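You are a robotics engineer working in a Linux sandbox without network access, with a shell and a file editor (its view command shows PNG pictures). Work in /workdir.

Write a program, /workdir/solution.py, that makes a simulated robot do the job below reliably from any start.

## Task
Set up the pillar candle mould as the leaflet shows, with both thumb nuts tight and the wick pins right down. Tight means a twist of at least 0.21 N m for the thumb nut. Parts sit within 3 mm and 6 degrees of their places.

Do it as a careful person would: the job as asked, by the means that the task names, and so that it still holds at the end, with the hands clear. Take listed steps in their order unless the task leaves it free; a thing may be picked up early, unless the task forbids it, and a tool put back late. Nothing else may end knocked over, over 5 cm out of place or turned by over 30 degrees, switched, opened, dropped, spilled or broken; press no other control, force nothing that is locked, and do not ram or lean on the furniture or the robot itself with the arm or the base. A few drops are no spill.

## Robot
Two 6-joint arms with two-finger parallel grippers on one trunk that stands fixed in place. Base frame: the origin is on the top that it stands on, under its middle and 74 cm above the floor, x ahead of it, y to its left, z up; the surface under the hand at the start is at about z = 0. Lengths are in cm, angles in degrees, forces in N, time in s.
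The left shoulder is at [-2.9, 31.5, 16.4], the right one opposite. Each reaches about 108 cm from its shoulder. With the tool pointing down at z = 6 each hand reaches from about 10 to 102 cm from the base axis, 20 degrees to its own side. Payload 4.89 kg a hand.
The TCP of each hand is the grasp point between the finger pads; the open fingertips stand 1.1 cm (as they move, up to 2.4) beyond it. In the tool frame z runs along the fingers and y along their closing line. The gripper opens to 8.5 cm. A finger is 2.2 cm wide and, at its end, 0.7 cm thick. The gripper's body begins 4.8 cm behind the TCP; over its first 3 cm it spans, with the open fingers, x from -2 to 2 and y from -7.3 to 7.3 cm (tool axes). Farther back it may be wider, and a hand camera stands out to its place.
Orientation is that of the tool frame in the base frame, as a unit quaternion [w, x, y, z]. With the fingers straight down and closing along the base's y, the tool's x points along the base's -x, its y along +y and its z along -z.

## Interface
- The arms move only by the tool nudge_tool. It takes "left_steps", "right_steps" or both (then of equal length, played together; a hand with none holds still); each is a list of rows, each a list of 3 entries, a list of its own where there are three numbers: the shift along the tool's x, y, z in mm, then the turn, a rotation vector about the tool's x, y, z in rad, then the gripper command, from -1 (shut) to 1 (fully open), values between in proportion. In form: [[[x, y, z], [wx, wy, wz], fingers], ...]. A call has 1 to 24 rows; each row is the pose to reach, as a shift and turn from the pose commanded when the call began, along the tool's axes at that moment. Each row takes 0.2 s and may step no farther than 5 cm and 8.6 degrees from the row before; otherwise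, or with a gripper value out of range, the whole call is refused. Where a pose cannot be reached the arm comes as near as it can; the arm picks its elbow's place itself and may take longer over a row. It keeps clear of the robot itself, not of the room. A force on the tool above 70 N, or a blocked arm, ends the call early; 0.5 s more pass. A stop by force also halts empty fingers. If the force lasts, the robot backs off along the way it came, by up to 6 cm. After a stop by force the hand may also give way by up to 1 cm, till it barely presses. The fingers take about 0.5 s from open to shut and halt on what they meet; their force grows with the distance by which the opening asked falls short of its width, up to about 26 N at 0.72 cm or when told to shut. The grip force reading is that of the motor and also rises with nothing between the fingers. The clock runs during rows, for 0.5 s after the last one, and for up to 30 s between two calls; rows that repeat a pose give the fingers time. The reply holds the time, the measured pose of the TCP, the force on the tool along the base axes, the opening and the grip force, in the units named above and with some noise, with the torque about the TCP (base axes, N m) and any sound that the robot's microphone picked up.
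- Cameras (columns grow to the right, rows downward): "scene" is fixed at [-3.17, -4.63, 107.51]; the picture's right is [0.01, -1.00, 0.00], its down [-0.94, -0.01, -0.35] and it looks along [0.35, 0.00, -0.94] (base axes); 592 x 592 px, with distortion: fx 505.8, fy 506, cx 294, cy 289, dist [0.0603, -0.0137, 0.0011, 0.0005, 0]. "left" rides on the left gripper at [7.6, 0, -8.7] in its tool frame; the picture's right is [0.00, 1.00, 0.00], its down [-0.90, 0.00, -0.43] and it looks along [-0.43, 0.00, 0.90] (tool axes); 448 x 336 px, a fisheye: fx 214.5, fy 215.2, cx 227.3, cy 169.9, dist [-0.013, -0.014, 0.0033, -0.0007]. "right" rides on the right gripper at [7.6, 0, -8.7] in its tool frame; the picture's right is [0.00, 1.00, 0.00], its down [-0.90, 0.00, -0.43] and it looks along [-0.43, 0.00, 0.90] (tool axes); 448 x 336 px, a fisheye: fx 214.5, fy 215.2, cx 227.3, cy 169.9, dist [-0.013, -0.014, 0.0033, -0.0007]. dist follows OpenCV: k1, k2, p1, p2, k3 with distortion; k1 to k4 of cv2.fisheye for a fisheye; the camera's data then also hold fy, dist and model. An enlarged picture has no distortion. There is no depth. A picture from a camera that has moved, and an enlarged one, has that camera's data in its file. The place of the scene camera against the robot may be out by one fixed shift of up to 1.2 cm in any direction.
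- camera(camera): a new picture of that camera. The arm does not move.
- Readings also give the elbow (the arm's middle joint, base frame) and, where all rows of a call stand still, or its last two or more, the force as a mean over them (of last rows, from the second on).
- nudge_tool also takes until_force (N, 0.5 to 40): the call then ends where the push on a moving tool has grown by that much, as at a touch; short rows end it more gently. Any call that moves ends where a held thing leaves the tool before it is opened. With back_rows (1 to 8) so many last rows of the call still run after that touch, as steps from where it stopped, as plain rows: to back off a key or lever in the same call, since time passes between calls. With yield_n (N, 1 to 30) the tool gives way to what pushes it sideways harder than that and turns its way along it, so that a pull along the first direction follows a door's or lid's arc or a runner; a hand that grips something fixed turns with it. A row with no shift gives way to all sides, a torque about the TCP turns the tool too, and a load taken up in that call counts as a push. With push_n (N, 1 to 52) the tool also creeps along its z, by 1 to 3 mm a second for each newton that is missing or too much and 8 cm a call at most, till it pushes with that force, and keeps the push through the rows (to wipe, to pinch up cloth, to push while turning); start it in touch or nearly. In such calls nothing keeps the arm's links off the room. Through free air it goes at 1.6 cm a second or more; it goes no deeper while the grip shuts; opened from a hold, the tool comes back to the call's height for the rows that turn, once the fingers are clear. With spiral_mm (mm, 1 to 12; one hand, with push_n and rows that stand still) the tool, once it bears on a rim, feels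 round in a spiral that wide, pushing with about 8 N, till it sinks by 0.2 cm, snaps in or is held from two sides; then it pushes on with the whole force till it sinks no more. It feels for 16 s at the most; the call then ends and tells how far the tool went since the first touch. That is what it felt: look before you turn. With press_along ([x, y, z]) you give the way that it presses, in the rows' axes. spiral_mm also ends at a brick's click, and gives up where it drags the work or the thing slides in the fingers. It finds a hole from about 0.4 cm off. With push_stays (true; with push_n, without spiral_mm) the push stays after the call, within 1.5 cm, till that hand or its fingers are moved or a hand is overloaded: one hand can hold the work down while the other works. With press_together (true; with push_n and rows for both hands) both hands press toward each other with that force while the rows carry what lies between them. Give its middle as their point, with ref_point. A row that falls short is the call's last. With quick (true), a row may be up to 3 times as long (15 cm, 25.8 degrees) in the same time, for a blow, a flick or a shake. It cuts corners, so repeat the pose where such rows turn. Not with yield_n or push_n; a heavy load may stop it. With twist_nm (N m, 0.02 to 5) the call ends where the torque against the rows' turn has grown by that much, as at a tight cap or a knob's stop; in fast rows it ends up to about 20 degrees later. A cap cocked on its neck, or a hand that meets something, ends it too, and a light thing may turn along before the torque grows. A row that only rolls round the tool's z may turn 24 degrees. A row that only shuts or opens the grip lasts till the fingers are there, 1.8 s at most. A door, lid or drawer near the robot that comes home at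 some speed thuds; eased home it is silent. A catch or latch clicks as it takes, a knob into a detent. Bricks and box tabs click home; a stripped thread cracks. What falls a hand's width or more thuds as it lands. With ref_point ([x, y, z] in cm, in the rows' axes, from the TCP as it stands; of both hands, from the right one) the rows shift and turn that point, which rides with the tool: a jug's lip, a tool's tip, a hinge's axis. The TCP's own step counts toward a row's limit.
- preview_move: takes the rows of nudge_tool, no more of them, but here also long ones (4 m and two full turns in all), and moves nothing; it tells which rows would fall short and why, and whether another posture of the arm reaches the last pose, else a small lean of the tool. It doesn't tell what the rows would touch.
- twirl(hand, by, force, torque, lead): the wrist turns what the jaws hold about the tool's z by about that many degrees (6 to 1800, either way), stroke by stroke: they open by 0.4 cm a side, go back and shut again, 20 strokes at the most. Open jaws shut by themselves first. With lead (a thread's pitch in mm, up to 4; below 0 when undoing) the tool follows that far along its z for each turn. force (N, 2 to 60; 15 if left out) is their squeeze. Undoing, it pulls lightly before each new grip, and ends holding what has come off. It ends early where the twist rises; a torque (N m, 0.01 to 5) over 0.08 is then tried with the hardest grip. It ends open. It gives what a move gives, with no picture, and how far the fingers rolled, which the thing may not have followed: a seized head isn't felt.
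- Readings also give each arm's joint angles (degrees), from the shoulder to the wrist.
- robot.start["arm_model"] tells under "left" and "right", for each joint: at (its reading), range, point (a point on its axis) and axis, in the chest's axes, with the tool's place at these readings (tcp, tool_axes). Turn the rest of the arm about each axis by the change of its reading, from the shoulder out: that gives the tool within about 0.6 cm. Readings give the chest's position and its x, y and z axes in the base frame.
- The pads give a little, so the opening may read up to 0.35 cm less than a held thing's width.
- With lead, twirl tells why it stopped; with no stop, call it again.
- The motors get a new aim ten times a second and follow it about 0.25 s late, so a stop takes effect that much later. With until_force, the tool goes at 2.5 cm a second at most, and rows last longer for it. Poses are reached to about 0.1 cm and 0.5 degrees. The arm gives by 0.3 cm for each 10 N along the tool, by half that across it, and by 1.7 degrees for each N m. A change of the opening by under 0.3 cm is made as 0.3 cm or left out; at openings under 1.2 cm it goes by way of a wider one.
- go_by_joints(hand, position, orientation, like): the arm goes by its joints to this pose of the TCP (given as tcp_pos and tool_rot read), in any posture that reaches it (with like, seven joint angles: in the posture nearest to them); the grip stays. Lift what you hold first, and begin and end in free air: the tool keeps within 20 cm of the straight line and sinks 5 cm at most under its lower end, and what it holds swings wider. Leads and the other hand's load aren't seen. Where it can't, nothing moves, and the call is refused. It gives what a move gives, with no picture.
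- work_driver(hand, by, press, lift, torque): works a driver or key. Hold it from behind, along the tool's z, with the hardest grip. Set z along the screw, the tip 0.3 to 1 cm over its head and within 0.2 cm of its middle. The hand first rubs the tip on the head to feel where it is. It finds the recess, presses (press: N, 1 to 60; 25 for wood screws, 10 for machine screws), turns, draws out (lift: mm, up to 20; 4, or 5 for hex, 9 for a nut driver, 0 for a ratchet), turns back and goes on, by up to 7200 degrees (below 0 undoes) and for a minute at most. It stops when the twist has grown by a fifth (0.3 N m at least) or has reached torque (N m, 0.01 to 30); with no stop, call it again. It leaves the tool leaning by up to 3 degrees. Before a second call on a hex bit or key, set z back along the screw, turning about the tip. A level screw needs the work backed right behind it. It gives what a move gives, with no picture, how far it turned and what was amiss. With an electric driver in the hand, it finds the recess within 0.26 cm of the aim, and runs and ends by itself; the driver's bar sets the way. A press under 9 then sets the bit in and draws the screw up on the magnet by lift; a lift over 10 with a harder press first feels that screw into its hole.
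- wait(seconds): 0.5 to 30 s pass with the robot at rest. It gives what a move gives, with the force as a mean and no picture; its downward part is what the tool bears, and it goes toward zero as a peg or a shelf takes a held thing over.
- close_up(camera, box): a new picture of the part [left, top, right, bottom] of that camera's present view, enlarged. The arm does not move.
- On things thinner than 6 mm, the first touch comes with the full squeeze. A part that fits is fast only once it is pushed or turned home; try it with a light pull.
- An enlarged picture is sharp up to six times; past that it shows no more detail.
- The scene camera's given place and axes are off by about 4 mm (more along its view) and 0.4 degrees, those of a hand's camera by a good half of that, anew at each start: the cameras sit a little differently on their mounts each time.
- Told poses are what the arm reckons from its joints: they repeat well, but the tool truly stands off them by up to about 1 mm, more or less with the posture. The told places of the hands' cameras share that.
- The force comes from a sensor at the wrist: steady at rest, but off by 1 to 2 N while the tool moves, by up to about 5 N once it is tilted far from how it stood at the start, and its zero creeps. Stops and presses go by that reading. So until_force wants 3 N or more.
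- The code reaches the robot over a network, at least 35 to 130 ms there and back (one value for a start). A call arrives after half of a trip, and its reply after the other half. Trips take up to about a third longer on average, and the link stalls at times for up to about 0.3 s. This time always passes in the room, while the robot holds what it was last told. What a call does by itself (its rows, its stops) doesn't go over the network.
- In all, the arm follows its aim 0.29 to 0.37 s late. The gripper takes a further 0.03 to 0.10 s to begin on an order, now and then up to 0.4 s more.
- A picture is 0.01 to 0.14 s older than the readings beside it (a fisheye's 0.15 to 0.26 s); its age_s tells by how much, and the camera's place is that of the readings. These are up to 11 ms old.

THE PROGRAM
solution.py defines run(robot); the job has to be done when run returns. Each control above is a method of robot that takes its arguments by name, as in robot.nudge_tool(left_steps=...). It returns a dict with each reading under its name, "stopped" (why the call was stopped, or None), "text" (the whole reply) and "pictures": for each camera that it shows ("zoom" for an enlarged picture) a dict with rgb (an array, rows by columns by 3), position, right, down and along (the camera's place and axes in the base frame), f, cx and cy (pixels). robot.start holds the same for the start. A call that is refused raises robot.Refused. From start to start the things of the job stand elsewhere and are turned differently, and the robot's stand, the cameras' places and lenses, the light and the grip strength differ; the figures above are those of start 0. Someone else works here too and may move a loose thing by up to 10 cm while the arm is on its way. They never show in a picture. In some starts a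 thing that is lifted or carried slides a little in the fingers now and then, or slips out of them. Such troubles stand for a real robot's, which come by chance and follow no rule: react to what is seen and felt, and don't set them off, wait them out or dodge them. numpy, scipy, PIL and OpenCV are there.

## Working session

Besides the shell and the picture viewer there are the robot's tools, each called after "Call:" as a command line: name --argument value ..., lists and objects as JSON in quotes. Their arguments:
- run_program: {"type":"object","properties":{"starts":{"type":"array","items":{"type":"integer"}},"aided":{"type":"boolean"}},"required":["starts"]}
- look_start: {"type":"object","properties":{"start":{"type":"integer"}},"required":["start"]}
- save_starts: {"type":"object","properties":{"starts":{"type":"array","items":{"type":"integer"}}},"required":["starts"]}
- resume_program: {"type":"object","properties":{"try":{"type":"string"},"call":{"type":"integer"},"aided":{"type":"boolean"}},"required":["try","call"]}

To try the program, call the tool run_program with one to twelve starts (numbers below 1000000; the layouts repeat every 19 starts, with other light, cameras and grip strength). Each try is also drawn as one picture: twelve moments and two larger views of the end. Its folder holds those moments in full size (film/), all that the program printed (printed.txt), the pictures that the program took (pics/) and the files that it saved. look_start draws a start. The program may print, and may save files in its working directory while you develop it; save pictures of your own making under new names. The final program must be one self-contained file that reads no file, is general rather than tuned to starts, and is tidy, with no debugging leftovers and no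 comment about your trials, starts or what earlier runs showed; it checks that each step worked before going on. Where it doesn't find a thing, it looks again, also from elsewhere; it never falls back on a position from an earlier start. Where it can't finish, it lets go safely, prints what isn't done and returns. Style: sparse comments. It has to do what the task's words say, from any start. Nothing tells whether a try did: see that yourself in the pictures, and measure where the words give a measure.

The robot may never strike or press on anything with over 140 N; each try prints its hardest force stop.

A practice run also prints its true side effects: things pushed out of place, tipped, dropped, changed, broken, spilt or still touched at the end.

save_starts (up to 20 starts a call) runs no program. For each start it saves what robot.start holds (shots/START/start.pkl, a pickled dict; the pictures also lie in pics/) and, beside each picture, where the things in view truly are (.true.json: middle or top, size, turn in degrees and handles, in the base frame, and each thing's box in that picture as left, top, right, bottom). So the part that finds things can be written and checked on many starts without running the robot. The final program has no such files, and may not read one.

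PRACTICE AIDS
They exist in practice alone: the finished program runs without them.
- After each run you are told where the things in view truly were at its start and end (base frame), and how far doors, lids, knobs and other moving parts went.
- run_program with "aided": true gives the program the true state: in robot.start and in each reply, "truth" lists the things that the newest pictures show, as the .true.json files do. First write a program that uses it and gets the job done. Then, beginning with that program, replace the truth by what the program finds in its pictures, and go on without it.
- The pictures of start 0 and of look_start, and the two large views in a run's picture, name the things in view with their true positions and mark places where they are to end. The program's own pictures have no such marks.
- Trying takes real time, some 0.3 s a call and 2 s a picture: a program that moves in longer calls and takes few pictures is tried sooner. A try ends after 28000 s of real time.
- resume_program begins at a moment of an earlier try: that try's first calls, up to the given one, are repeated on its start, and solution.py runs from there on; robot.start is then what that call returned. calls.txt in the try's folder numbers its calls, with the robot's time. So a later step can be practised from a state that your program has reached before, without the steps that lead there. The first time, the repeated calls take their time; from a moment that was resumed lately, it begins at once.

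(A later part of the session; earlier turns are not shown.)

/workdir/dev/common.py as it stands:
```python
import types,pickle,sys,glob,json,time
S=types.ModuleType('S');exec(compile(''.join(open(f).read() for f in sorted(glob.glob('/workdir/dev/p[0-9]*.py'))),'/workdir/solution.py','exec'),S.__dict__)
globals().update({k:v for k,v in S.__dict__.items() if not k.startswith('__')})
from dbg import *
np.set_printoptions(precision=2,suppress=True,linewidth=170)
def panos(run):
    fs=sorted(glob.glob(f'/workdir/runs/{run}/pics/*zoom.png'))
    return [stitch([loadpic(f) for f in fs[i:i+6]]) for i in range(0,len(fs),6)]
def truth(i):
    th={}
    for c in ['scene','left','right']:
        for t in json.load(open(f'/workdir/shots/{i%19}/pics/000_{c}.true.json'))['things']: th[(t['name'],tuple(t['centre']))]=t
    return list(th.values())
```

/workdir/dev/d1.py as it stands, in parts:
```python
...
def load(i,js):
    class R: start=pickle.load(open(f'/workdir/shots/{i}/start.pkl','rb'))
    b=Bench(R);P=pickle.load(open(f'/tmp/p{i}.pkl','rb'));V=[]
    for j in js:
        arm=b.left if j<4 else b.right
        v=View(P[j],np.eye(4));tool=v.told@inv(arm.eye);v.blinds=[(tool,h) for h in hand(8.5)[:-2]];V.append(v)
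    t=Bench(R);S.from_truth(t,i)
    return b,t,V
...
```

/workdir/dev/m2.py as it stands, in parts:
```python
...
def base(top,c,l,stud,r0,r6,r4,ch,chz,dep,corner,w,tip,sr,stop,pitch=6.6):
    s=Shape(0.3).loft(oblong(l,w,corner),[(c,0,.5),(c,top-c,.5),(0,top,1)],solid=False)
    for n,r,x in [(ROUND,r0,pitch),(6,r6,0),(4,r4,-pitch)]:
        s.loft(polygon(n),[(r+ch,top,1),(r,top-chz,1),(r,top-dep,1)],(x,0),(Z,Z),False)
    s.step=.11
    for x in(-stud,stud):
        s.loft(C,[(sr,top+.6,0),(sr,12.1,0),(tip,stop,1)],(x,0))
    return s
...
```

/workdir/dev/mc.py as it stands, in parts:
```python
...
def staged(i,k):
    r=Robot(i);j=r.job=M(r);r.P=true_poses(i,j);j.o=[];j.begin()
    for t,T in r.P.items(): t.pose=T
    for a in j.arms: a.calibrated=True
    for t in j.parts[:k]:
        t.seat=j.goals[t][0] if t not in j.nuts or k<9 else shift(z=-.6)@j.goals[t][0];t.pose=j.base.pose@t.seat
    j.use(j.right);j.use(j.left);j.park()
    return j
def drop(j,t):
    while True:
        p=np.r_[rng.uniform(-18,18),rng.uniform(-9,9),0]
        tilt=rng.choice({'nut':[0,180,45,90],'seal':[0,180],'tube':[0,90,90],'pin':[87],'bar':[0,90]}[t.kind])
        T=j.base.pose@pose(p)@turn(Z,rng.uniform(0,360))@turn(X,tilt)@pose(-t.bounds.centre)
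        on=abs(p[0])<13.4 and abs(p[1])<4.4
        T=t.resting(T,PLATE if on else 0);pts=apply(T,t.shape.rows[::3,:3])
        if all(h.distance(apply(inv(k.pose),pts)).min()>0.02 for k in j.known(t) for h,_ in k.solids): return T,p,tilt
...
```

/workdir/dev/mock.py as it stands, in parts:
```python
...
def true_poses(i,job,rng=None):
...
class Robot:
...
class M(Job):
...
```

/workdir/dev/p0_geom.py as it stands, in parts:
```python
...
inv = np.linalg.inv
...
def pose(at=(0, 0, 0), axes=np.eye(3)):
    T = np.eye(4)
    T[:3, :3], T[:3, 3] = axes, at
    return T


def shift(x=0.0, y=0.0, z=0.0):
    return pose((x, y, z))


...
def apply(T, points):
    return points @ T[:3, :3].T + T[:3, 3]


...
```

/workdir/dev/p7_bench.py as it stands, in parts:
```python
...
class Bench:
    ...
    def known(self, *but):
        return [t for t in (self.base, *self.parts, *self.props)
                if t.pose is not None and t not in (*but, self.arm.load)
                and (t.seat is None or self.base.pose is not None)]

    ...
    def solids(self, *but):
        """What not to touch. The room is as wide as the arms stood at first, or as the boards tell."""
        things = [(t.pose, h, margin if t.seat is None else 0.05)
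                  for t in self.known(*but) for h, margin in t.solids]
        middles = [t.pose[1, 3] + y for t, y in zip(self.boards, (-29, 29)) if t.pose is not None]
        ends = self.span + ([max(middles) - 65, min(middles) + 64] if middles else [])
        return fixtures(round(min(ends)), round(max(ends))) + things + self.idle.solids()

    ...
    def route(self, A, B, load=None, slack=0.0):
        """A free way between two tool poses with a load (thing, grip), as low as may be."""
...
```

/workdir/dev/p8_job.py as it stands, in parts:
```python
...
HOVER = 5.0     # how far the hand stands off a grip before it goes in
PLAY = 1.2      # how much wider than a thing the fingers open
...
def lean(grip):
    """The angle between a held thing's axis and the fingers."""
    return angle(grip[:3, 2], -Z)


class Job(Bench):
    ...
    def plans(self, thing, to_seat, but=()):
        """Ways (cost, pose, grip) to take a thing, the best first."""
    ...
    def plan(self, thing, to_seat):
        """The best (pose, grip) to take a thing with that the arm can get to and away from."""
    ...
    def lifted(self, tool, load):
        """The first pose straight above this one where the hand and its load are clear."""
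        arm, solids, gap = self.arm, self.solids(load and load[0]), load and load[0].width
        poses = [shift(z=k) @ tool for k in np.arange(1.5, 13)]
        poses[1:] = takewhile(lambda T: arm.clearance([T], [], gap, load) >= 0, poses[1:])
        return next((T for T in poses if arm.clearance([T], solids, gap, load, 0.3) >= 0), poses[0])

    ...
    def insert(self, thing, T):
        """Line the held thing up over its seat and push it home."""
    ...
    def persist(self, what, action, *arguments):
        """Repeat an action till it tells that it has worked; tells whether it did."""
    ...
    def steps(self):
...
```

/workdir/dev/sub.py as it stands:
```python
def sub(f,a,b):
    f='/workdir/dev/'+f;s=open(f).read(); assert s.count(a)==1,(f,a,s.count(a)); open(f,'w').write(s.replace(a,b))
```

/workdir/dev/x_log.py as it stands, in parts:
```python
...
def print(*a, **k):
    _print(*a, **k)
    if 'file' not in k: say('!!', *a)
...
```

```bash
cd /workdir/dev; cat why.py; cat > /tmp/dbg5.py <<'E'
import sys; sys.path.insert(0,'/workdir/dev')
from mock import *
i=5
r=Robot(i);j=r.job=M(r);r.P=true_poses(i,j);j.o=[]
st=list(j.steps())
for s in st[:6]: j.persist(*s)
t=j.tubes[2]; print(t.pose, t.middle, j.arm.tool[:3,3], j.span)
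for k in j.known(): print(k.name, k.middle)
for c,T,g in islice(j.plans(t,True),12):
    arm=j.arm; arm.opening, tool, load = t.width + PLAY, T @ inv(g), (t, g)
    print(round(c,1),lean(g),tool[:3,3],tool[:3,2], bool(j.route(arm.tool, tool @ shift(z=-HOVER))), j.lifted(tool,load)[:3,3], bool(j.route(j.lifted(tool, load), arm.aloft, load)))
E
timeout 200 python3 -u /tmp/dbg5.py
```

```text
from mock import *
def why(j,t,place,pitches=PITCHES):
    names=['table','wall','pole','pole2']+[k.name for k in j.known(t) for _ in k.solids]
    for p in pitches:
        g=grip_for(t,p);so=j.solids(t);res=[]
        for S_ in t.twins:
            T=place@S_;tool=T@inv(g)
            if tool[2,2]<-.45 and j.arm.linkage.joints(tool) is not None: res.append((j.ease(t,T,g,so),T))
        if not res: print('   ',p,'no ik');continue
        r,T=max(res,key=lambda x:x[0])
        own=j.ease(t,T,g,[])
        print('   ',p,len(res),round(r,1),'own',round(own,1),[(names[i] if i<len(names) else 'arm',round(e,1)) for i,s in enumerate(so) if own>=0 and (e:=float(j.ease(t,T,g,[s])))<0])
if __name__=='__main__':
  for a in sys.argv[1:]:
    i,k=map(int,a.split(':'));r=Robot(i);j=r.job=M(r);r.P=true_poses(i,j);j.o=[];j.begin()
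    for t,T in r.P.items():
        if t not in j.parts or j.parts.index(t)>=k:t.pose=T
    t=j.parts[k];print(i,t.name,t.middle,'axis',t.pose[:3,2],'basket',j.props[1].middle);why(j,t,t.pose)
[[-0.79  0.   -0.62 44.42]
 [-0.62 -0.    0.79 46.45]
 [ 0.    1.    0.    2.2 ]
 [ 0.    0.    0.    1.  ]] [41.8 49.8  2.2] [28.4   0.1  14.26] [np.float64(-52.1), 56]
mould base [28.4   0.1   6.14]
round seal [27.82  6.67  2.08]
hexagonal seal [28.4   0.1   2.08]
square seal [28.98 -6.47  2.08]
round tube [27.82  6.67  5.95]
hexagonal tube [28.4   0.1   5.95]
square tube [41.8 49.8  2.2]
leaflet [56.9  -6.1  13.25]
basket [58.4  41.5   6.75]
tube board [30.8 29.5  0.7]
```

```bash
cd /workdir/dev; sed -i "s/names=\['table','wall','pole','pole2'\]/names=['table','wall','rwall','shelf','pole','pole2']/" why.py; timeout 200 python3 -u why.py 5:5; python3 - <<'E'
import json
for i in range(19):
    th={}
    for c in ['scene','left','right']:
        for t in json.load(open(f'/workdir/shots/{i}/pics/000_{c}.true.json'))['things']: th[t['name']]=t
    if i in(0,5): print({k:(v.get('centre'),v.get('size')) for k,v in th.items() if 'seal' not in k})
E
```

```text
5 square tube [41.8 49.8  2.2] axis [-0.62  0.79  0.  ] basket [58.4  41.5   6.75]
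    0 no ik
    10 no ik
    -10 no ik
    20 no ik
    -20 no ik
    30 2 -32.0 own 3.0 [('table', -32.0), ('shelf', -7.9)]
    -30 2 -7.9 own 3.0 [('shelf', -7.9)]
    45 2 -5.2 own 3.0 [('shelf', -5.2)]
    -45 2 -5.2 own 3.0 [('shelf', -5.2)]
    55 2 -4.3 own 3.0 [('shelf', -4.3)]
    -55 2 -4.3 own 3.0 [('shelf', -4.3)]
    70 2 -1.9 own 3.0 [('shelf', -1.9)]
    -70 2 -1.9 own 3.0 [('shelf', -1.9)]
    90 2 -1.0 own 3.0 [('basket', -1.0)]
    -90 2 -1.0 own 3.0 [('basket', -1.0)]
    120 2 -4.7 own 3.0 [('shelf', -4.7)]
    -120 2 -4.7 own 3.0 [('shelf', -4.7)]
    135 2 -5.2 own 3.0 [('shelf', -5.2)]
    -135 2 -5.2 own 3.0 [('shelf', -5.2)]
    150 2 -32.0 own 3.0 [('table', -32.0), ('shelf', -7.9)]
    -150 2 -7.9 own 3.0 [('shelf', -7.9)]
    165 no ik
    -165 no ik
    180 no ik
{'mould base': ([33.0, -1.2, 6.2], [27.0, 9.0, 12.4]), 'round mould tube': ([18.4, 17.1, 4.3], [5.0, 5.0, 8.5]), 'wick pin': ([43.7, -34.9, 7.2], [1.4, 1.4, 11.2]), 'hexagonal mould tube': ([35.7, 32.2, 5.7], [5.3, 4.6, 8.5]), 'square mould tube': ([36.2, 41.0, 5.7], [4.4, 4.4, 8.5]), 'clamp bar': ([35.8, -19.5, 3.0], [25.6, 2.0, 0.8]), 'thumb nut': ([38.8, -27.5, 2.2], [2.8, 2.8, 1.6]), 'napkin': ([35.8, -51.8, 1.6], None), 'clamp board': ([35.8, -27.5, 2.5], [24.0, 28.0, 4.9]), 'mould leaflet': ([62.2, -1.9, 13.3], [42.0, 19.3, 26.5])}
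{'mould base': ([28.4, 0.1, 6.2], [27.0, 9.0, 12.4]), 'round mould tube': ([18.8, 40.3, 5.7], [5.0, 5.0, 8.5]), 'wick pin': ([38.7, -35.0, 7.2], [1.4, 1.4, 11.2]), 'hexagonal mould tube': ([34.1, 36.1, 5.7], [5.3, 4.6, 8.5]), 'square mould tube': ([41.8, 49.8, 2.2], [4.4, 4.4, 8.5]), 'clamp bar': ([30.8, -19.5, 3.0], [25.6, 2.0, 0.8]), 'thumb nut': ([33.8, -27.5, 2.2], [2.8, 2.8, 1.6]), 'mould leaflet': ([56.9, -6.1, 13.3], [42.0, 19.3, 26.5]), 'clamp board': ([30.8, -27.5, 2.5], [24.0, 28.0, 4.9]), 'napkin': ([30.8, -51.8, 1.6], None)}
```

```bash
cd /workdir; ls runs; ls shots/5/pics; ls runs/007_start*5 2>/dev/null | head
```

```text
002_start2
003_start0
004_start0
005_start0
006_start0
007_start0
007_start1
007_start10
007_start12
007_start14
007_start15
007_start16
007_start3
007_start5
007_start7
008_start11
008_start9
009_start0
010_start0
011_start0
012_start0
013_start0
014_start19
014_start22
014_start24
014_start34
015_start38
015_start39
015_start40
015_start42
015_start44
015_start45
015_start48
015_start49
000_left.json
000_left.png
000_left.true.json
000_right.json
000_right.png
000_right.true.json
000_scene.json
000_scene.png
000_scene.true.json
runs/007_start15:
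calls.txt
film
film.png
pics
printed.txt
solution.py

runs/007_start5:
calls.txt
```

```bash
cd /workdir; python3 - <<'E'
from PIL import Image
ims=[Image.open(f'shots/{i}/pics/000_scene.png').convert('RGB') for i in (0,5,6,2)]
W=Image.new('RGB',(1184,1184))
for k,im in enumerate(ims): W.paste(im.resize((592,592)),((k%2)*592,(k//2)*592))
W.save('/tmp/a.png')
E
```

```text
(no output)
```

View /tmp/a.png

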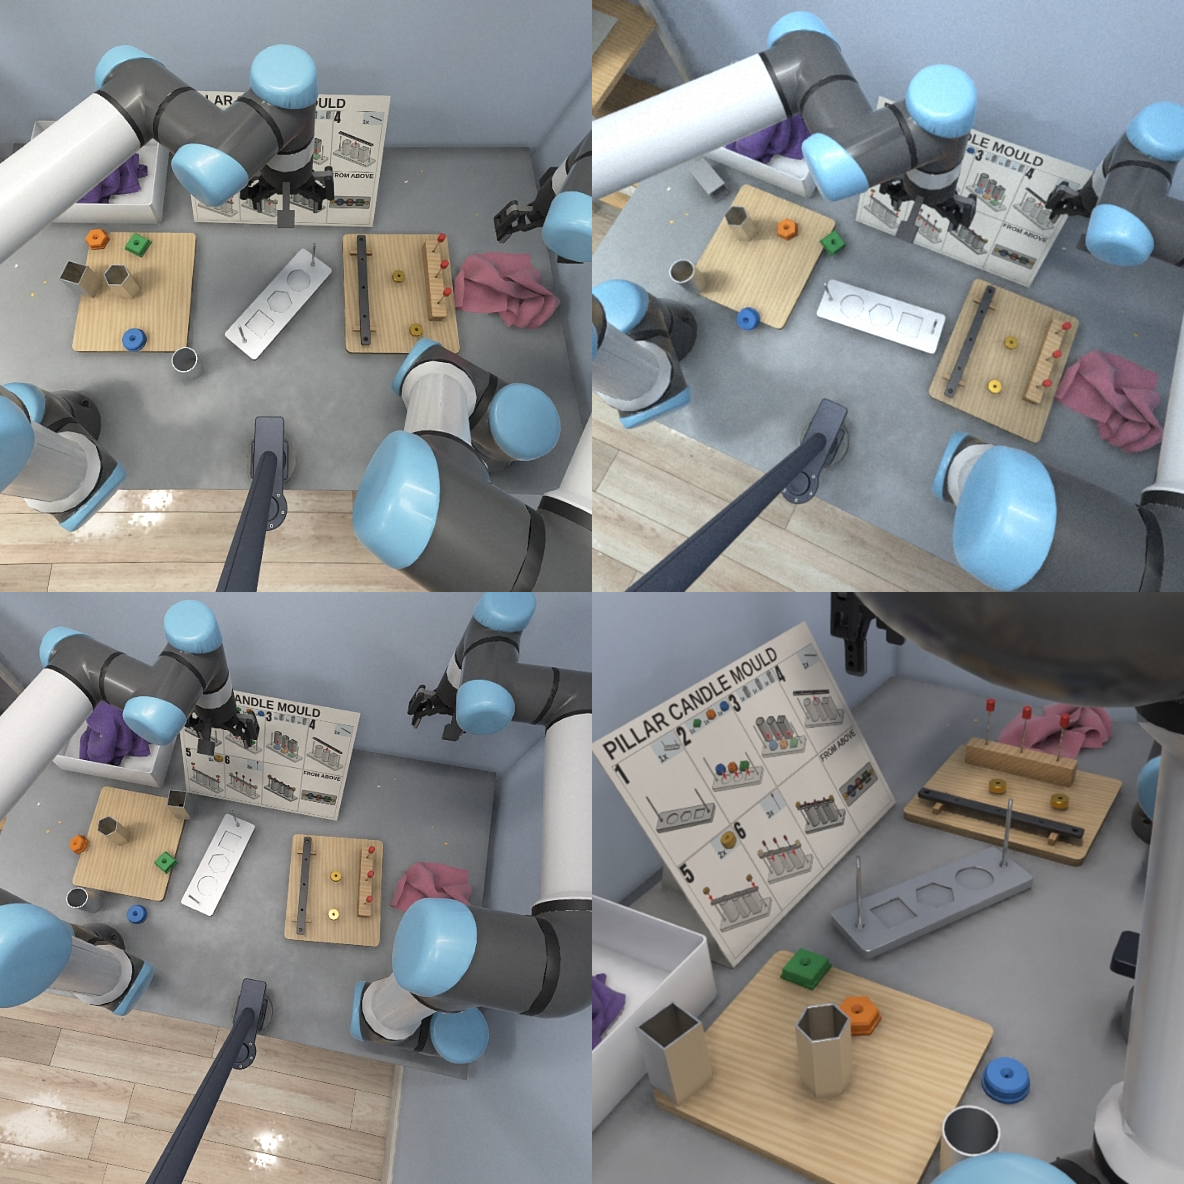

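View /workdir/runs/007_start5/film.png

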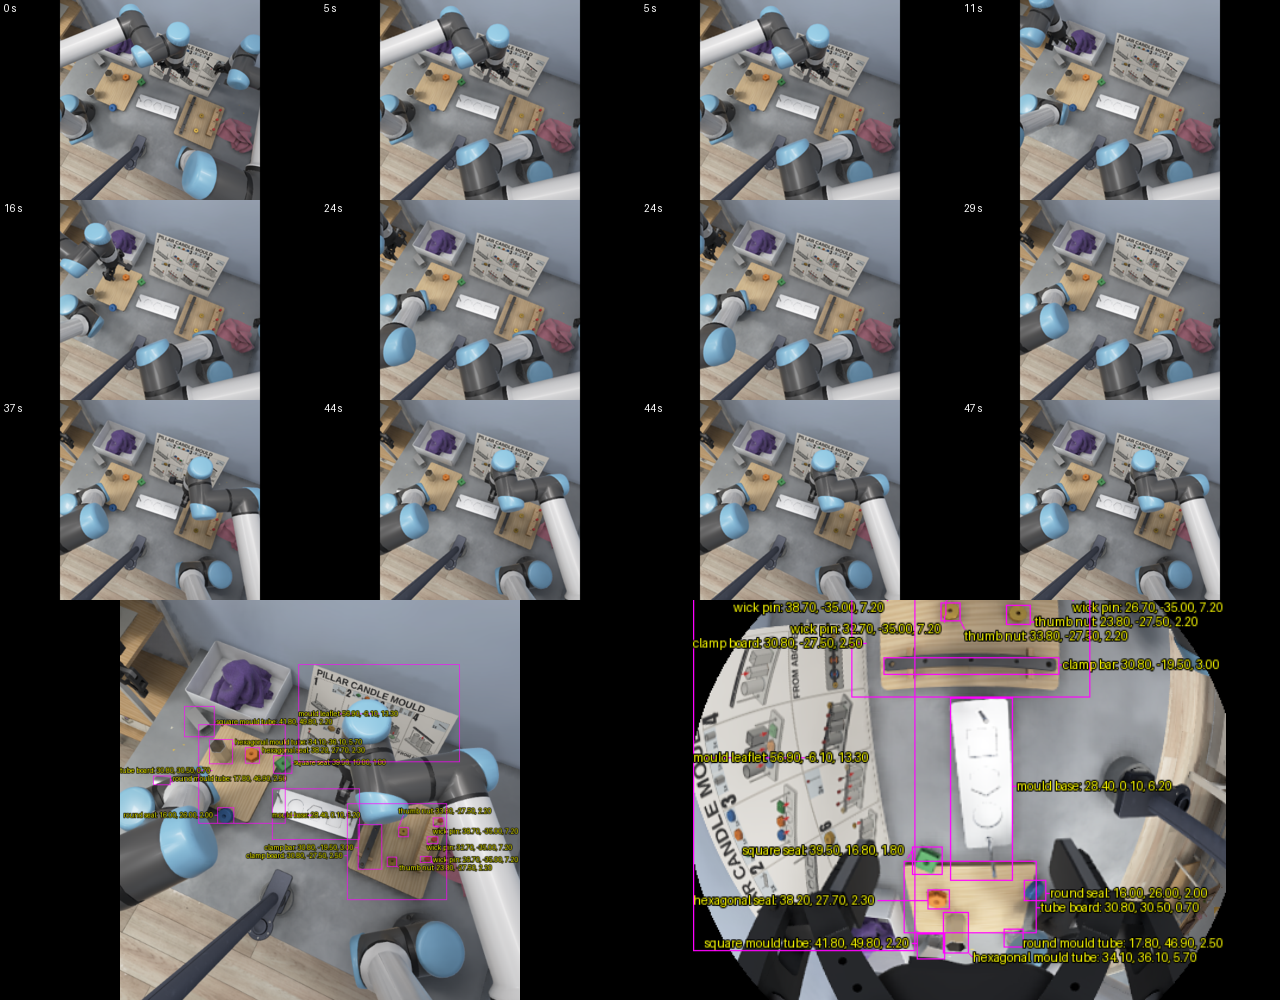

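```bash
cd /workdir; for r in 015_start*; do :; done; grep -h -B4 -A6 "not in the hand\|shifted in the" runs/015_start*/log.txt | cut -c1-210 | head -90
```

```text
[474 465s] #59 watch clamp bar (30.34,-18.67,2.55) y2 t0.0 q=0.72 mv [0.07 0.01] err [-0.06  0.03 -0.05] tt0
[488 470s] #60 watch clamp bar (30.35,-18.68,2.58) y2 t0.0 q=0.73 mv [0.02 0.03] err [-0.05  0.02 -0.02] tt0
[493 476s] #61 watch clamp bar (30.37,-18.68,2.58) y2 t0.0 q=0.75 mv [0.03 0.01] err [-0.03  0.02 -0.02] tt0
[496 480s]     nudge_tool {} -> stopped in row 2 (right hand): the held thing left the tool; the commanded pose is now the |   [30.34, -18.69, 6.54] [0.2, -0.6, 0.6] 0.0
[496 480s] !! placing the clamp bar: the clamp bar is not in the hand
[533 504s]   identify clamp bar (30.28,-18.68,2.71) y2 t3.8 q=0.75 err [-0.12  0.05  0.11] tt0
[533 504s] #62 identified cpu 9 []
[533 504s] TAKE right clamp bar (30.28,-18.68,2.71) y2 t3.8 lean 0
[537 520s] #63 watch clamp bar (30.31,-18.71,2.55) y2 t3.6 q=0.72 mv [0.16 0.29] err [-0.09  0.02 -0.05] tt0
[551 524s] #64 watch clamp bar (30.32,-18.70,2.59) y2 t3.4 q=0.72 mv [0.03 0.19] err [-0.09  0.02 -0.02] tt0
[556 530s] #65 watch clamp bar (30.34,-18.71,2.59) y2 t3.1 q=0.72 mv [0.03 0.29] err [-0.06  0.02 -0.01] tt0
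--
[415 438s] !! placing the hexagonal seal: the mould base isn't where it was
[453 472s]   identify mould base MISSING
[467 501s] !! sound ['heard: thud']
[467 501s]     nudge_tool {} -> stopped in row 3 (left hand): the held thing left the tool; the commanded pose is now the  |  {'heard': 'thud'} [35.97, 13.03, 33.04] [0.4, -0.8, 1.0] 0.0
[467 501s] !! placing the hexagonal seal: the hexagonal seal is not in the hand
[504 526s]   identify mould base MISSING
[537 556s]   identify mould base MISSING
[570 603s]   identify mould base MISSING
[593 650s]   identify mould base MISSING
[626 675s]   identify mould base MISSING
[639 718s]     nudge_tool {} -> stopped in row 13 (right hand): the arm was blocked (forearm on something outside); the co |   [39.88, -38.18, 33.12] [-0.2, 0.0, 0.0] 8.53
--
[589 583s] #73 watch thumb nut (23.75,-27.51,1.45) y-45 t0.0 q=0.78 mv [0.06 0.07] err [-0.05 -0.01  0.05] tt0
[593 588s] #74 watch thumb nut (23.77,-27.53,1.47) y-45 t0.0 q=0.87 mv [0.07 0.17] err [-0.03 -0.03  0.07] tt0
[598 601s] !! sound ['heard: thud']
[598 601s]     nudge_tool {} -> stopped in row 17 (right hand): the held thing left the tool; the commanded pose is now th |  {'heard': 'thud'} [14.82, 4.7, 17.18] [0.0, -0.2, 0.2] 0.0
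[598 601s] !! placing the thumb nut: the thumb nut is not in the hand
[623 615s]   identify thumb nut (13.06,1.74,1.37) y21 t0.0 q=0.77 err [-0.04  0.04 -0.23] tt180
[623 615s] #75 identified cpu 1 []
[624 623s] !! placing the thumb nut: the hands can't get at the thumb nut
[648 638s]   identify thumb nut (13.21,1.79,1.33) y20 t0.0 q=0.75 err [ 0.11  0.09 -0.27] tt180
[648 638s] #76 identified cpu 1 []
[649 646s] !! placing the thumb nut: the hands can't get at the thumb nut
--
[161 167s] #11 watch round seal (27.82,19.94,1.35) y-19 t0.0 q=0.83 mv [0.06 0.02] err [ 0.12  0.04 -0.07] tt0
[174 172s] #12 watch round seal (27.85,19.92,1.40) y-19 t0.0 q=0.80 mv [0.03 0.01] err [ 0.15  0.02 -0.02] tt0
[178 177s] #13 watch round seal (27.85,19.94,1.41) y-19 t0.0 q=0.76 mv [0.02 0.03] err [ 0.15  0.04 -0.01] tt0
[182 187s]     nudge_tool {} -> stopped in row 23 (left hand): the held thing left the tool; the commanded pose is now the |   [33.03, 4.19, 7.33] [-0.4, 0.1, 0.3] 0.0
[182 187s] !! placing the round seal: the round seal is not in the hand
[219 211s]   identify round seal (33.00,4.27,1.41) y-1 t0.0 q=0.70 err [0.1  0.07 0.19] tt0
[219 211s] #14 identified cpu 1 []
[219 211s] TAKE left round seal (33.00,4.27,1.41) y-51 t0.0 lean 0
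[222 217s] #15 watch round seal (33.00,4.26,1.15) y-51 t0.0 q=0.85 mv [0.25 0.01] err [ 0.1   0.06 -0.07] tt0
[235 222s] #16 watch round seal (33.04,4.25,1.20) y-51 t0.0 q=0.83 mv [0.2 0. ] err [ 0.14  0.05 -0.02] tt0
[239 228s] #17 watch round seal (33.02,4.22,1.23) y-51 t0.0 q=0.79 mv [0.17 0.03] err [0.12 0.02 0.01] tt0
--
[664 610s] #80 watch thumb nut (38.82,-32.50,1.28) y15 t0.0 q=0.76 mv [0.12 8.88] err [ 0.02 -0.   -0.12] tt0
[677 615s] #81 watch thumb nut (38.81,-32.51,1.33) y15 t0.0 q=0.72 mv [0.07 0.18] err [ 0.01 -0.01 -0.07] tt0
[681 620s] #82 watch thumb nut (38.83,-32.49,1.31) y15 t0.0 q=0.79 mv [0.09 0.04] err [ 0.03  0.01 -0.09] tt0
[684 624s]     nudge_tool {} -> stopped in row 5 (right hand): the held thing left the tool; the commanded pose is now the |   [38.75, -32.51, 8.57] [-1.2, 0.1, -0.5] 0.0
[684 624s] !! placing the thumb nut: the thumb nut is not in the hand
[721 647s]   identify thumb nut (38.76,-32.43,1.43) y-10 t0.0 q=0.69 err [-0.04 -0.03  0.03] tt0
[721 647s] #83 identified cpu 1 []
[721 647s] TAKE right thumb nut (38.76,-32.43,1.43) y-40 t0.0 lean 0
[724 656s] #84 watch thumb nut (38.78,-32.42,1.30) y-45 t0.0 q=0.73 mv [0.1  4.81] err [-0.02 -0.02 -0.1 ] tt0
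[737 661s] #85 watch thumb nut (38.76,-32.41,1.35) y-45 t0.0 q=0.72 mv [0.06 0.21] err [-0.04 -0.01 -0.05] tt0
[741 667s] #86 watch thumb nut (38.77,-32.40,1.33) y-45 t0.0 q=0.79 mv [0.07 0.27] err [-0.03 -0.   -0.07] tt0
```

```bash
cd /workdir/dev; python3 - <<'E'
from sub import sub
sub('p7_bench.py','min(middles) + 64]','min(middles) + 67]')
sub('mock.py','c[1]+57','c[1]+58')
E
cat > mc2.py <<'E'
from mc import *
from why import why
k=int(sys.argv[1]);N=int(sys.argv[2])
for i in map(int,sys.argv[3:]):
    j=staged(i,k);t=j.parts[k]
    for _ in range(N):
        t.pose,p,tilt=drop(j,t);ok=False
        for a in j.arms:
            j.arm=a
            if j.plan(t,True): ok=True;break
        if not ok:
            q=apply(inv(j.base.pose),t.middle);ax=inv(j.base.pose)[:3,:3]@t.pose[:3,2]
            n=[]
            for a in j.arms:
                j.arm=a;n.append(len(list(islice(j.plans(t,False),12))))
            print('L',i,'at',q,'tilt',tilt,'axis',ax,'plans',n,'world',t.middle,flush=True)
E
(timeout 280 python3 -u mc2.py 7 25 0 6 9 > /tmp/o1 & timeout 280 python3 -u mc2.py 9 20 0 6 9 > /tmp/o2; wait); cat /tmp/o1; echo; cat /tmp/o2
```

```text
L 0 at [11.51  3.3   2.96] tilt 90 axis [ 0.93 -0.36  0.  ] plans [0, 0] world [44.02 -5.88  2.96]
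L 0 at [-8.13 -8.87  1.36] tilt 90 axis [-0.79  0.61  0.  ] plans [0, 0] world [21.09 -2.98  1.36]
L 0 at [7.92 6.04 1.36] tilt 90 axis [ 0.98 -0.22  0.  ] plans [0, 0] world [42.95 -1.49  1.36]
L 0 at [ 3.22 -8.56  1.36] tilt 90 axis [-0.89  0.46  0.  ] plans [0, 0] world [30.12 -9.88  1.36]
L 0 at [-11.57  -1.87   2.73] tilt 45 axis [0.7  0.06 0.71] plans [0, 0] world [22.83  4.63  2.73]
L 0 at [13.22  2.38  2.73] tilt 45 axis [-0.66 -0.26  0.71] plans [0, 0] world [44.77 -7.67  2.73]
L 0 at [15.04  3.41  1.36] tilt 90 axis [-0.  1.  0.] plans [0, 0] world [46.83 -8.01  1.36]
L 0 at [-15.22  -0.21   1.13] tilt 45 axis [ 0.52 -0.48  0.71] plans [0, 0] world [21.04  8.22  1.13]
L 0 at [-3.54 -3.69  2.4 ] tilt 0 axis [0. 0. 1.] plans [0, 0] world [27.93 -1.84  2.4 ]
L 0 at [17.09  2.25  1.36] tilt 90 axis [-0.13  0.99  0.  ] plans [0, 0] world [ 47.7  -10.2    1.36]
L 0 at [ 9.39 -8.52  1.13] tilt 45 axis [0.23 0.67 0.71] plans [0, 0] world [ 34.93 -13.73   1.13]
L 6 at [16.27 -6.22  1.13] tilt 45 axis [-0.05  0.71  0.71] plans [0, 0] world [20.04 26.32  1.13]
L 6 at [-8.48 -3.81  2.73] tilt 45 axis [-0.71  0.04  0.71] plans [0, 0] world [43.62 18.4   2.73]
L 6 at [-2.54  3.33  2.4 ] tilt 0 axis [0. 0. 1.] plans [0, 0] world [36.22 12.78  2.4 ]
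L 6 at [-17.23   5.87   1.36] tilt 90 axis [ 0.38 -0.93  0.  ] plans [0, 0] world [49.96  7.    1.36]
L 6 at [-13.24  -2.04   2.96] tilt 90 axis [0.85 0.53 0.  ] plans [0, 0] world [47.86 15.61  2.96]
L 6 at [14.95  3.07  1.13] tilt 45 axis [ 0.61 -0.36  0.71] plans [0, 0] world [19.24 16.98  1.13]
L 6 at [-15.65  -6.01   0.8 ] tilt 180 axis [ 0.  0. -1.] plans [0, 0] world [51.1  18.93  0.8 ]
L 6 at [-16.12  -5.19   1.13] tilt 45 axis [ 0.54 -0.46  0.71] plans [0, 0] world [51.38 18.04  1.13]
L 6 at [-15.12  -4.11   1.36] tilt 90 axis [-0.94 -0.34  0.  ] plans [0, 0] world [50.16 17.2   1.36]
L 6 at [-8.38 -3.9   2.73] tilt 45 axis [-0.63 -0.32  0.71] plans [0, 0] world [43.54 18.52  2.73]
L 9 at [-11.6    2.29   2.96] tilt 90 axis [ 0.94 -0.33  0.  ] plans [0, 0] world [13.96 -5.16  2.96]
L 9 at [-16.14   5.9    0.8 ] tilt 0 axis [0. 0. 1.] plans [0, 0] world [ 8.16 -5.    0.8 ]
L 9 at [6.89 5.99 1.36] tilt 90 axis [-0.34 -0.94  0.  ] plans [0, 0] world [26.49  8.93  1.36]
L 9 at [-4.18  8.77  1.36] tilt 90 axis [0.95 0.31 0.  ] plans [0, 0] world [15.99  4.49  1.36]
L 9 at [-7.69  8.05  1.13] tilt 45 axis [-0.56  0.43  0.71] plans [0, 0] world [13.62  1.8   1.13]
L 9 at [-7.96  3.8   2.96] tilt 90 axis [ 0.98 -0.21  0.  ] plans [0, 0] world [15.95 -1.75  2.96]
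L 9 at [-12.16   3.96   2.96] tilt 90 axis [0.62 0.79 0.  ] plans [0, 0] world [12.5  -4.15  2.96]
L 9 at [-14.98  -3.37   1.36] tilt 90 axis [-1.    0.02  0.  ] plans [0, 0] world [ 14.67 -11.71   1.36]

L 0 at [-17.01   4.56   0.48] tilt 87 axis [-0.24  0.97  0.05] plans [0, 0] world [22.65 13.05  0.48]
L 0 at [16.62  4.05  0.48] tilt 87 axis [-0.26  0.97  0.05] plans [0, 0] world [48.46 -8.51  0.48]
L 0 at [-16.57   0.51   0.48] tilt 87 axis [0.25 0.97 0.05] plans [0, 0] world [20.44  9.63  0.48]
L 0 at [10.34 -5.55  0.48] tilt 87 axis [-0.95 -0.32  0.05] plans [0, 0] world [ 37.54 -12.02   0.48]
L 0 at [-8.13 -8.87  0.48] tilt 87 axis [-0.79  0.61  0.05] plans [0, 0] world [21.09 -2.98  0.48]
L 0 at [7.92 6.04 0.48] tilt 87 axis [0.98 0.2  0.05] plans [0, 0] world [42.95 -1.49  0.48]
L 0 at [-17.79  -4.28   0.48] tilt 87 axis [0.47 0.88 0.05] plans [0, 0] world [16.48  6.67  0.48]
L 0 at [3.11 6.11 0.48] tilt 87 axis [-0.99  0.15  0.05] plans [0, 0] world [39.27  1.59  0.48]
L 0 at [-0.23  8.49  0.48] tilt 87 axis [0.97 0.22 0.05] plans [0, 0] world [38.16  5.54  0.48]
L 0 at [-13.41  -4.99   0.48] tilt 87 axis [-0.38  0.92  0.05] plans [0, 0] world [19.44  3.35  0.48]
L 0 at [-16.34  -5.85   0.48] tilt 87 axis [ 0.93 -0.36  0.05] plans [0, 0] world [16.61  4.54  0.48]
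L 6 at [16.35  5.34  0.48] tilt 87 axis [-0.88  0.47  0.05] plans [0, 0] world [17.37 15.08  0.48]
L 6 at [ 3.58 -4.31  2.08] tilt 87 axis [0.99 0.09 0.05] plans [0, 0] world [31.98 21.61  2.08]
L 6 at [-7.62 -7.24  0.48] tilt 87 axis [-1.    0.06  0.05] plans [0, 0] world [43.55 21.94  0.48]
L 6 at [15.36  2.2   0.48] tilt 87 axis [ 0.67 -0.74  0.05] plans [0, 0] world [19.03 17.91  0.48]
L 6 at [-15.99  -2.06   0.48] tilt 87 axis [-0.37  0.93  0.05] plans [0, 0] world [50.54 15.01  0.48]
L 6 at [16.09  2.68  0.48] tilt 87 axis [-0.51  0.86  0.05] plans [0, 0] world [18.22 17.61  0.48]
L 6 at [ 8.85 -6.72  0.48] tilt 87 axis [-0.94 -0.35  0.05] plans [0, 0] world [27.38 25.14  0.48]
L 6 at [16.02  5.62  0.48] tilt 87 axis [-0.13 -0.99  0.05] plans [0, 0] world [17.63 14.72  0.48]
L 6 at [-14.7   -5.22   0.48] tilt 87 axis [-0.05 -1.    0.05] plans [0, 0] world [50.   18.38  0.48]
L 6 at [-12.32  -4.03   2.08] tilt 87 axis [0.48 0.88 0.05] plans [0, 0] world [47.41 17.75  2.08]
L 6 at [-7.64  8.33  0.48] tilt 87 axis [0.99 0.09 0.05] plans [0, 0] world [40.07  6.76  0.48]
L 6 at [7.71 8.36 0.48] tilt 87 axis [-1.   -0.08  0.05] plans [0, 0] world [25.11 10.19  0.48]
L 9 at [15.47  6.72  0.48] tilt 87 axis [ 0.75 -0.66  0.05] plans [0, 0] world [32.91 14.68  0.48]
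L 9 at [15.67  7.23  0.48] tilt 87 axis [-0.97  0.22  0.05] plans [0, 0] world [32.76 15.21  0.48]
L 9 at [-14.6    7.35   0.48] tilt 87 axis [-1.   -0.03  0.05] plans [0, 0] world [ 8.51 -2.92  0.48]
L 9 at [-11.62   5.8    0.48] tilt 87 axis [0.95 0.31 0.05] plans [0, 0] world [11.83 -2.36  0.48]
L 9 at [0.14 7.74 0.48] tilt 87 axis [ 0.99 -0.11  0.05] plans [0, 0] world [20.05  6.27  0.48]
L 9 at [-12.16   5.8    0.48] tilt 87 axis [-0.99 -0.16  0.05] plans [0, 0] world [11.4  -2.69  0.48]
L 9 at [-4.97 -3.8   2.08] tilt 87 axis [-0.98  0.19  0.05] plans [0, 0] world [22.92 -6.02  2.08]
L 9 at [-13.22  -0.3    2.08] tilt 87 axis [0.78 0.63 0.05] plans [0, 0] world [14.23 -8.2   2.08]
L 9 at [-15.3    6.68   0.48] tilt 87 axis [-0.73 -0.68  0.05] plans [0, 0] world [ 8.36 -3.87  0.48]
```

```bash
cd /workdir; grep -h "==\|END" runs/015_start40/log.txt | cut -c1-120; cat dev/lg.py; nproc; free -m
```

```text
[0 0s] == making room real 0 cpu 1
[1 3s] == placing the round seal real 2 cpu 1
[157 168s] == placing the hexagonal seal real 372 cpu 52
[205 205s] == placing the square seal real 440 cpu 54
[254 251s] == placing the round tube real 506 cpu 57
[302 300s] == placing the hexagonal tube real 575 cpu 59
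[356 339s] == placing the square tube real 637 cpu 61
[404 386s] == placing the clamp bar real 702 cpu 62
[508 500s] == placing the thumb nut real 874 cpu 97
[552 541s] == placing the thumb nut real 934 cpu 99
[596 577s] == running a thumb nut down real 988 cpu 101
[614 723s] == tightening the thumb nuts real 1327 cpu 101
[633 908s] == tightening the thumb nuts real 1800 cpu 102
[652 951s] == tightening the thumb nuts real 1889 cpu 103
[671 979s] == tightening the thumb nuts real 1939 cpu 103
[690 1046s] == setting the round tube's wick pin real 2096 cpu 104
[755 1107s] == setting the hexagonal tube's wick pin real 2197 cpu 106
[822 1166s] == setting the square tube's wick pin real 2302 cpu 109
[885 1229s] == drawing back real 2416 cpu 112
[886 1233s] END real 2418 cpu 112
import sys,re,glob
# lg.py RUN [from] [to] [-a]
a=[x for x in sys.argv[1:] if x!='-a'];full='-a' in sys.argv
lo,hi=(int(a[1]) if len(a)>1 else 0),(int(a[2]) if len(a)>2 else 10**9)
for d in sorted(glob.glob('/workdir/runs/'+a[0])):
    print('#####',d.split('/')[-1]);last=None
    for l in open(d+'/log.txt'):
        m=re.match(r'\[(\d+) ',l)
        if m and not lo<=int(m[1])<=hi:continue
        l=l.rstrip().replace('the force on the tool changed by as much as was asked; the c','touch').replace('nudge_tool ','').replace('the commanded pose is now the measured one','').replace('stopped in row','row')
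        l=re.sub(r' +',' ',l).replace('[ ','[').replace(' ]',']')
        q=re.search(r'q=([\d.]+)',l);e=re.search(r'err \[([^\]]*)\]',l)
        big=e and max(abs(float(x)) for x in e[1].split())>.25
        if full or '!!' in l or 'SET DOWN' in l or 'MISSING' in l or 'twirl' in l or 'END' in l or not m or big or ('TAKE' in l and 'lean 0' not in l) or ('watch' in l and float(q[1])<.5) or ('regard' in l and float(q[1])<.31) or 'blocked' in l:
            k=re.sub(r'^\[.*?\]','',l)
            if k!=last:print(l[:200] if 'twirl' not in l else l[:330])
            last=k
2
               total        used        free      shared  buff/cache   available
Mem:            3984         363        3536          13         325        3621
Swap:              0           0           0
```

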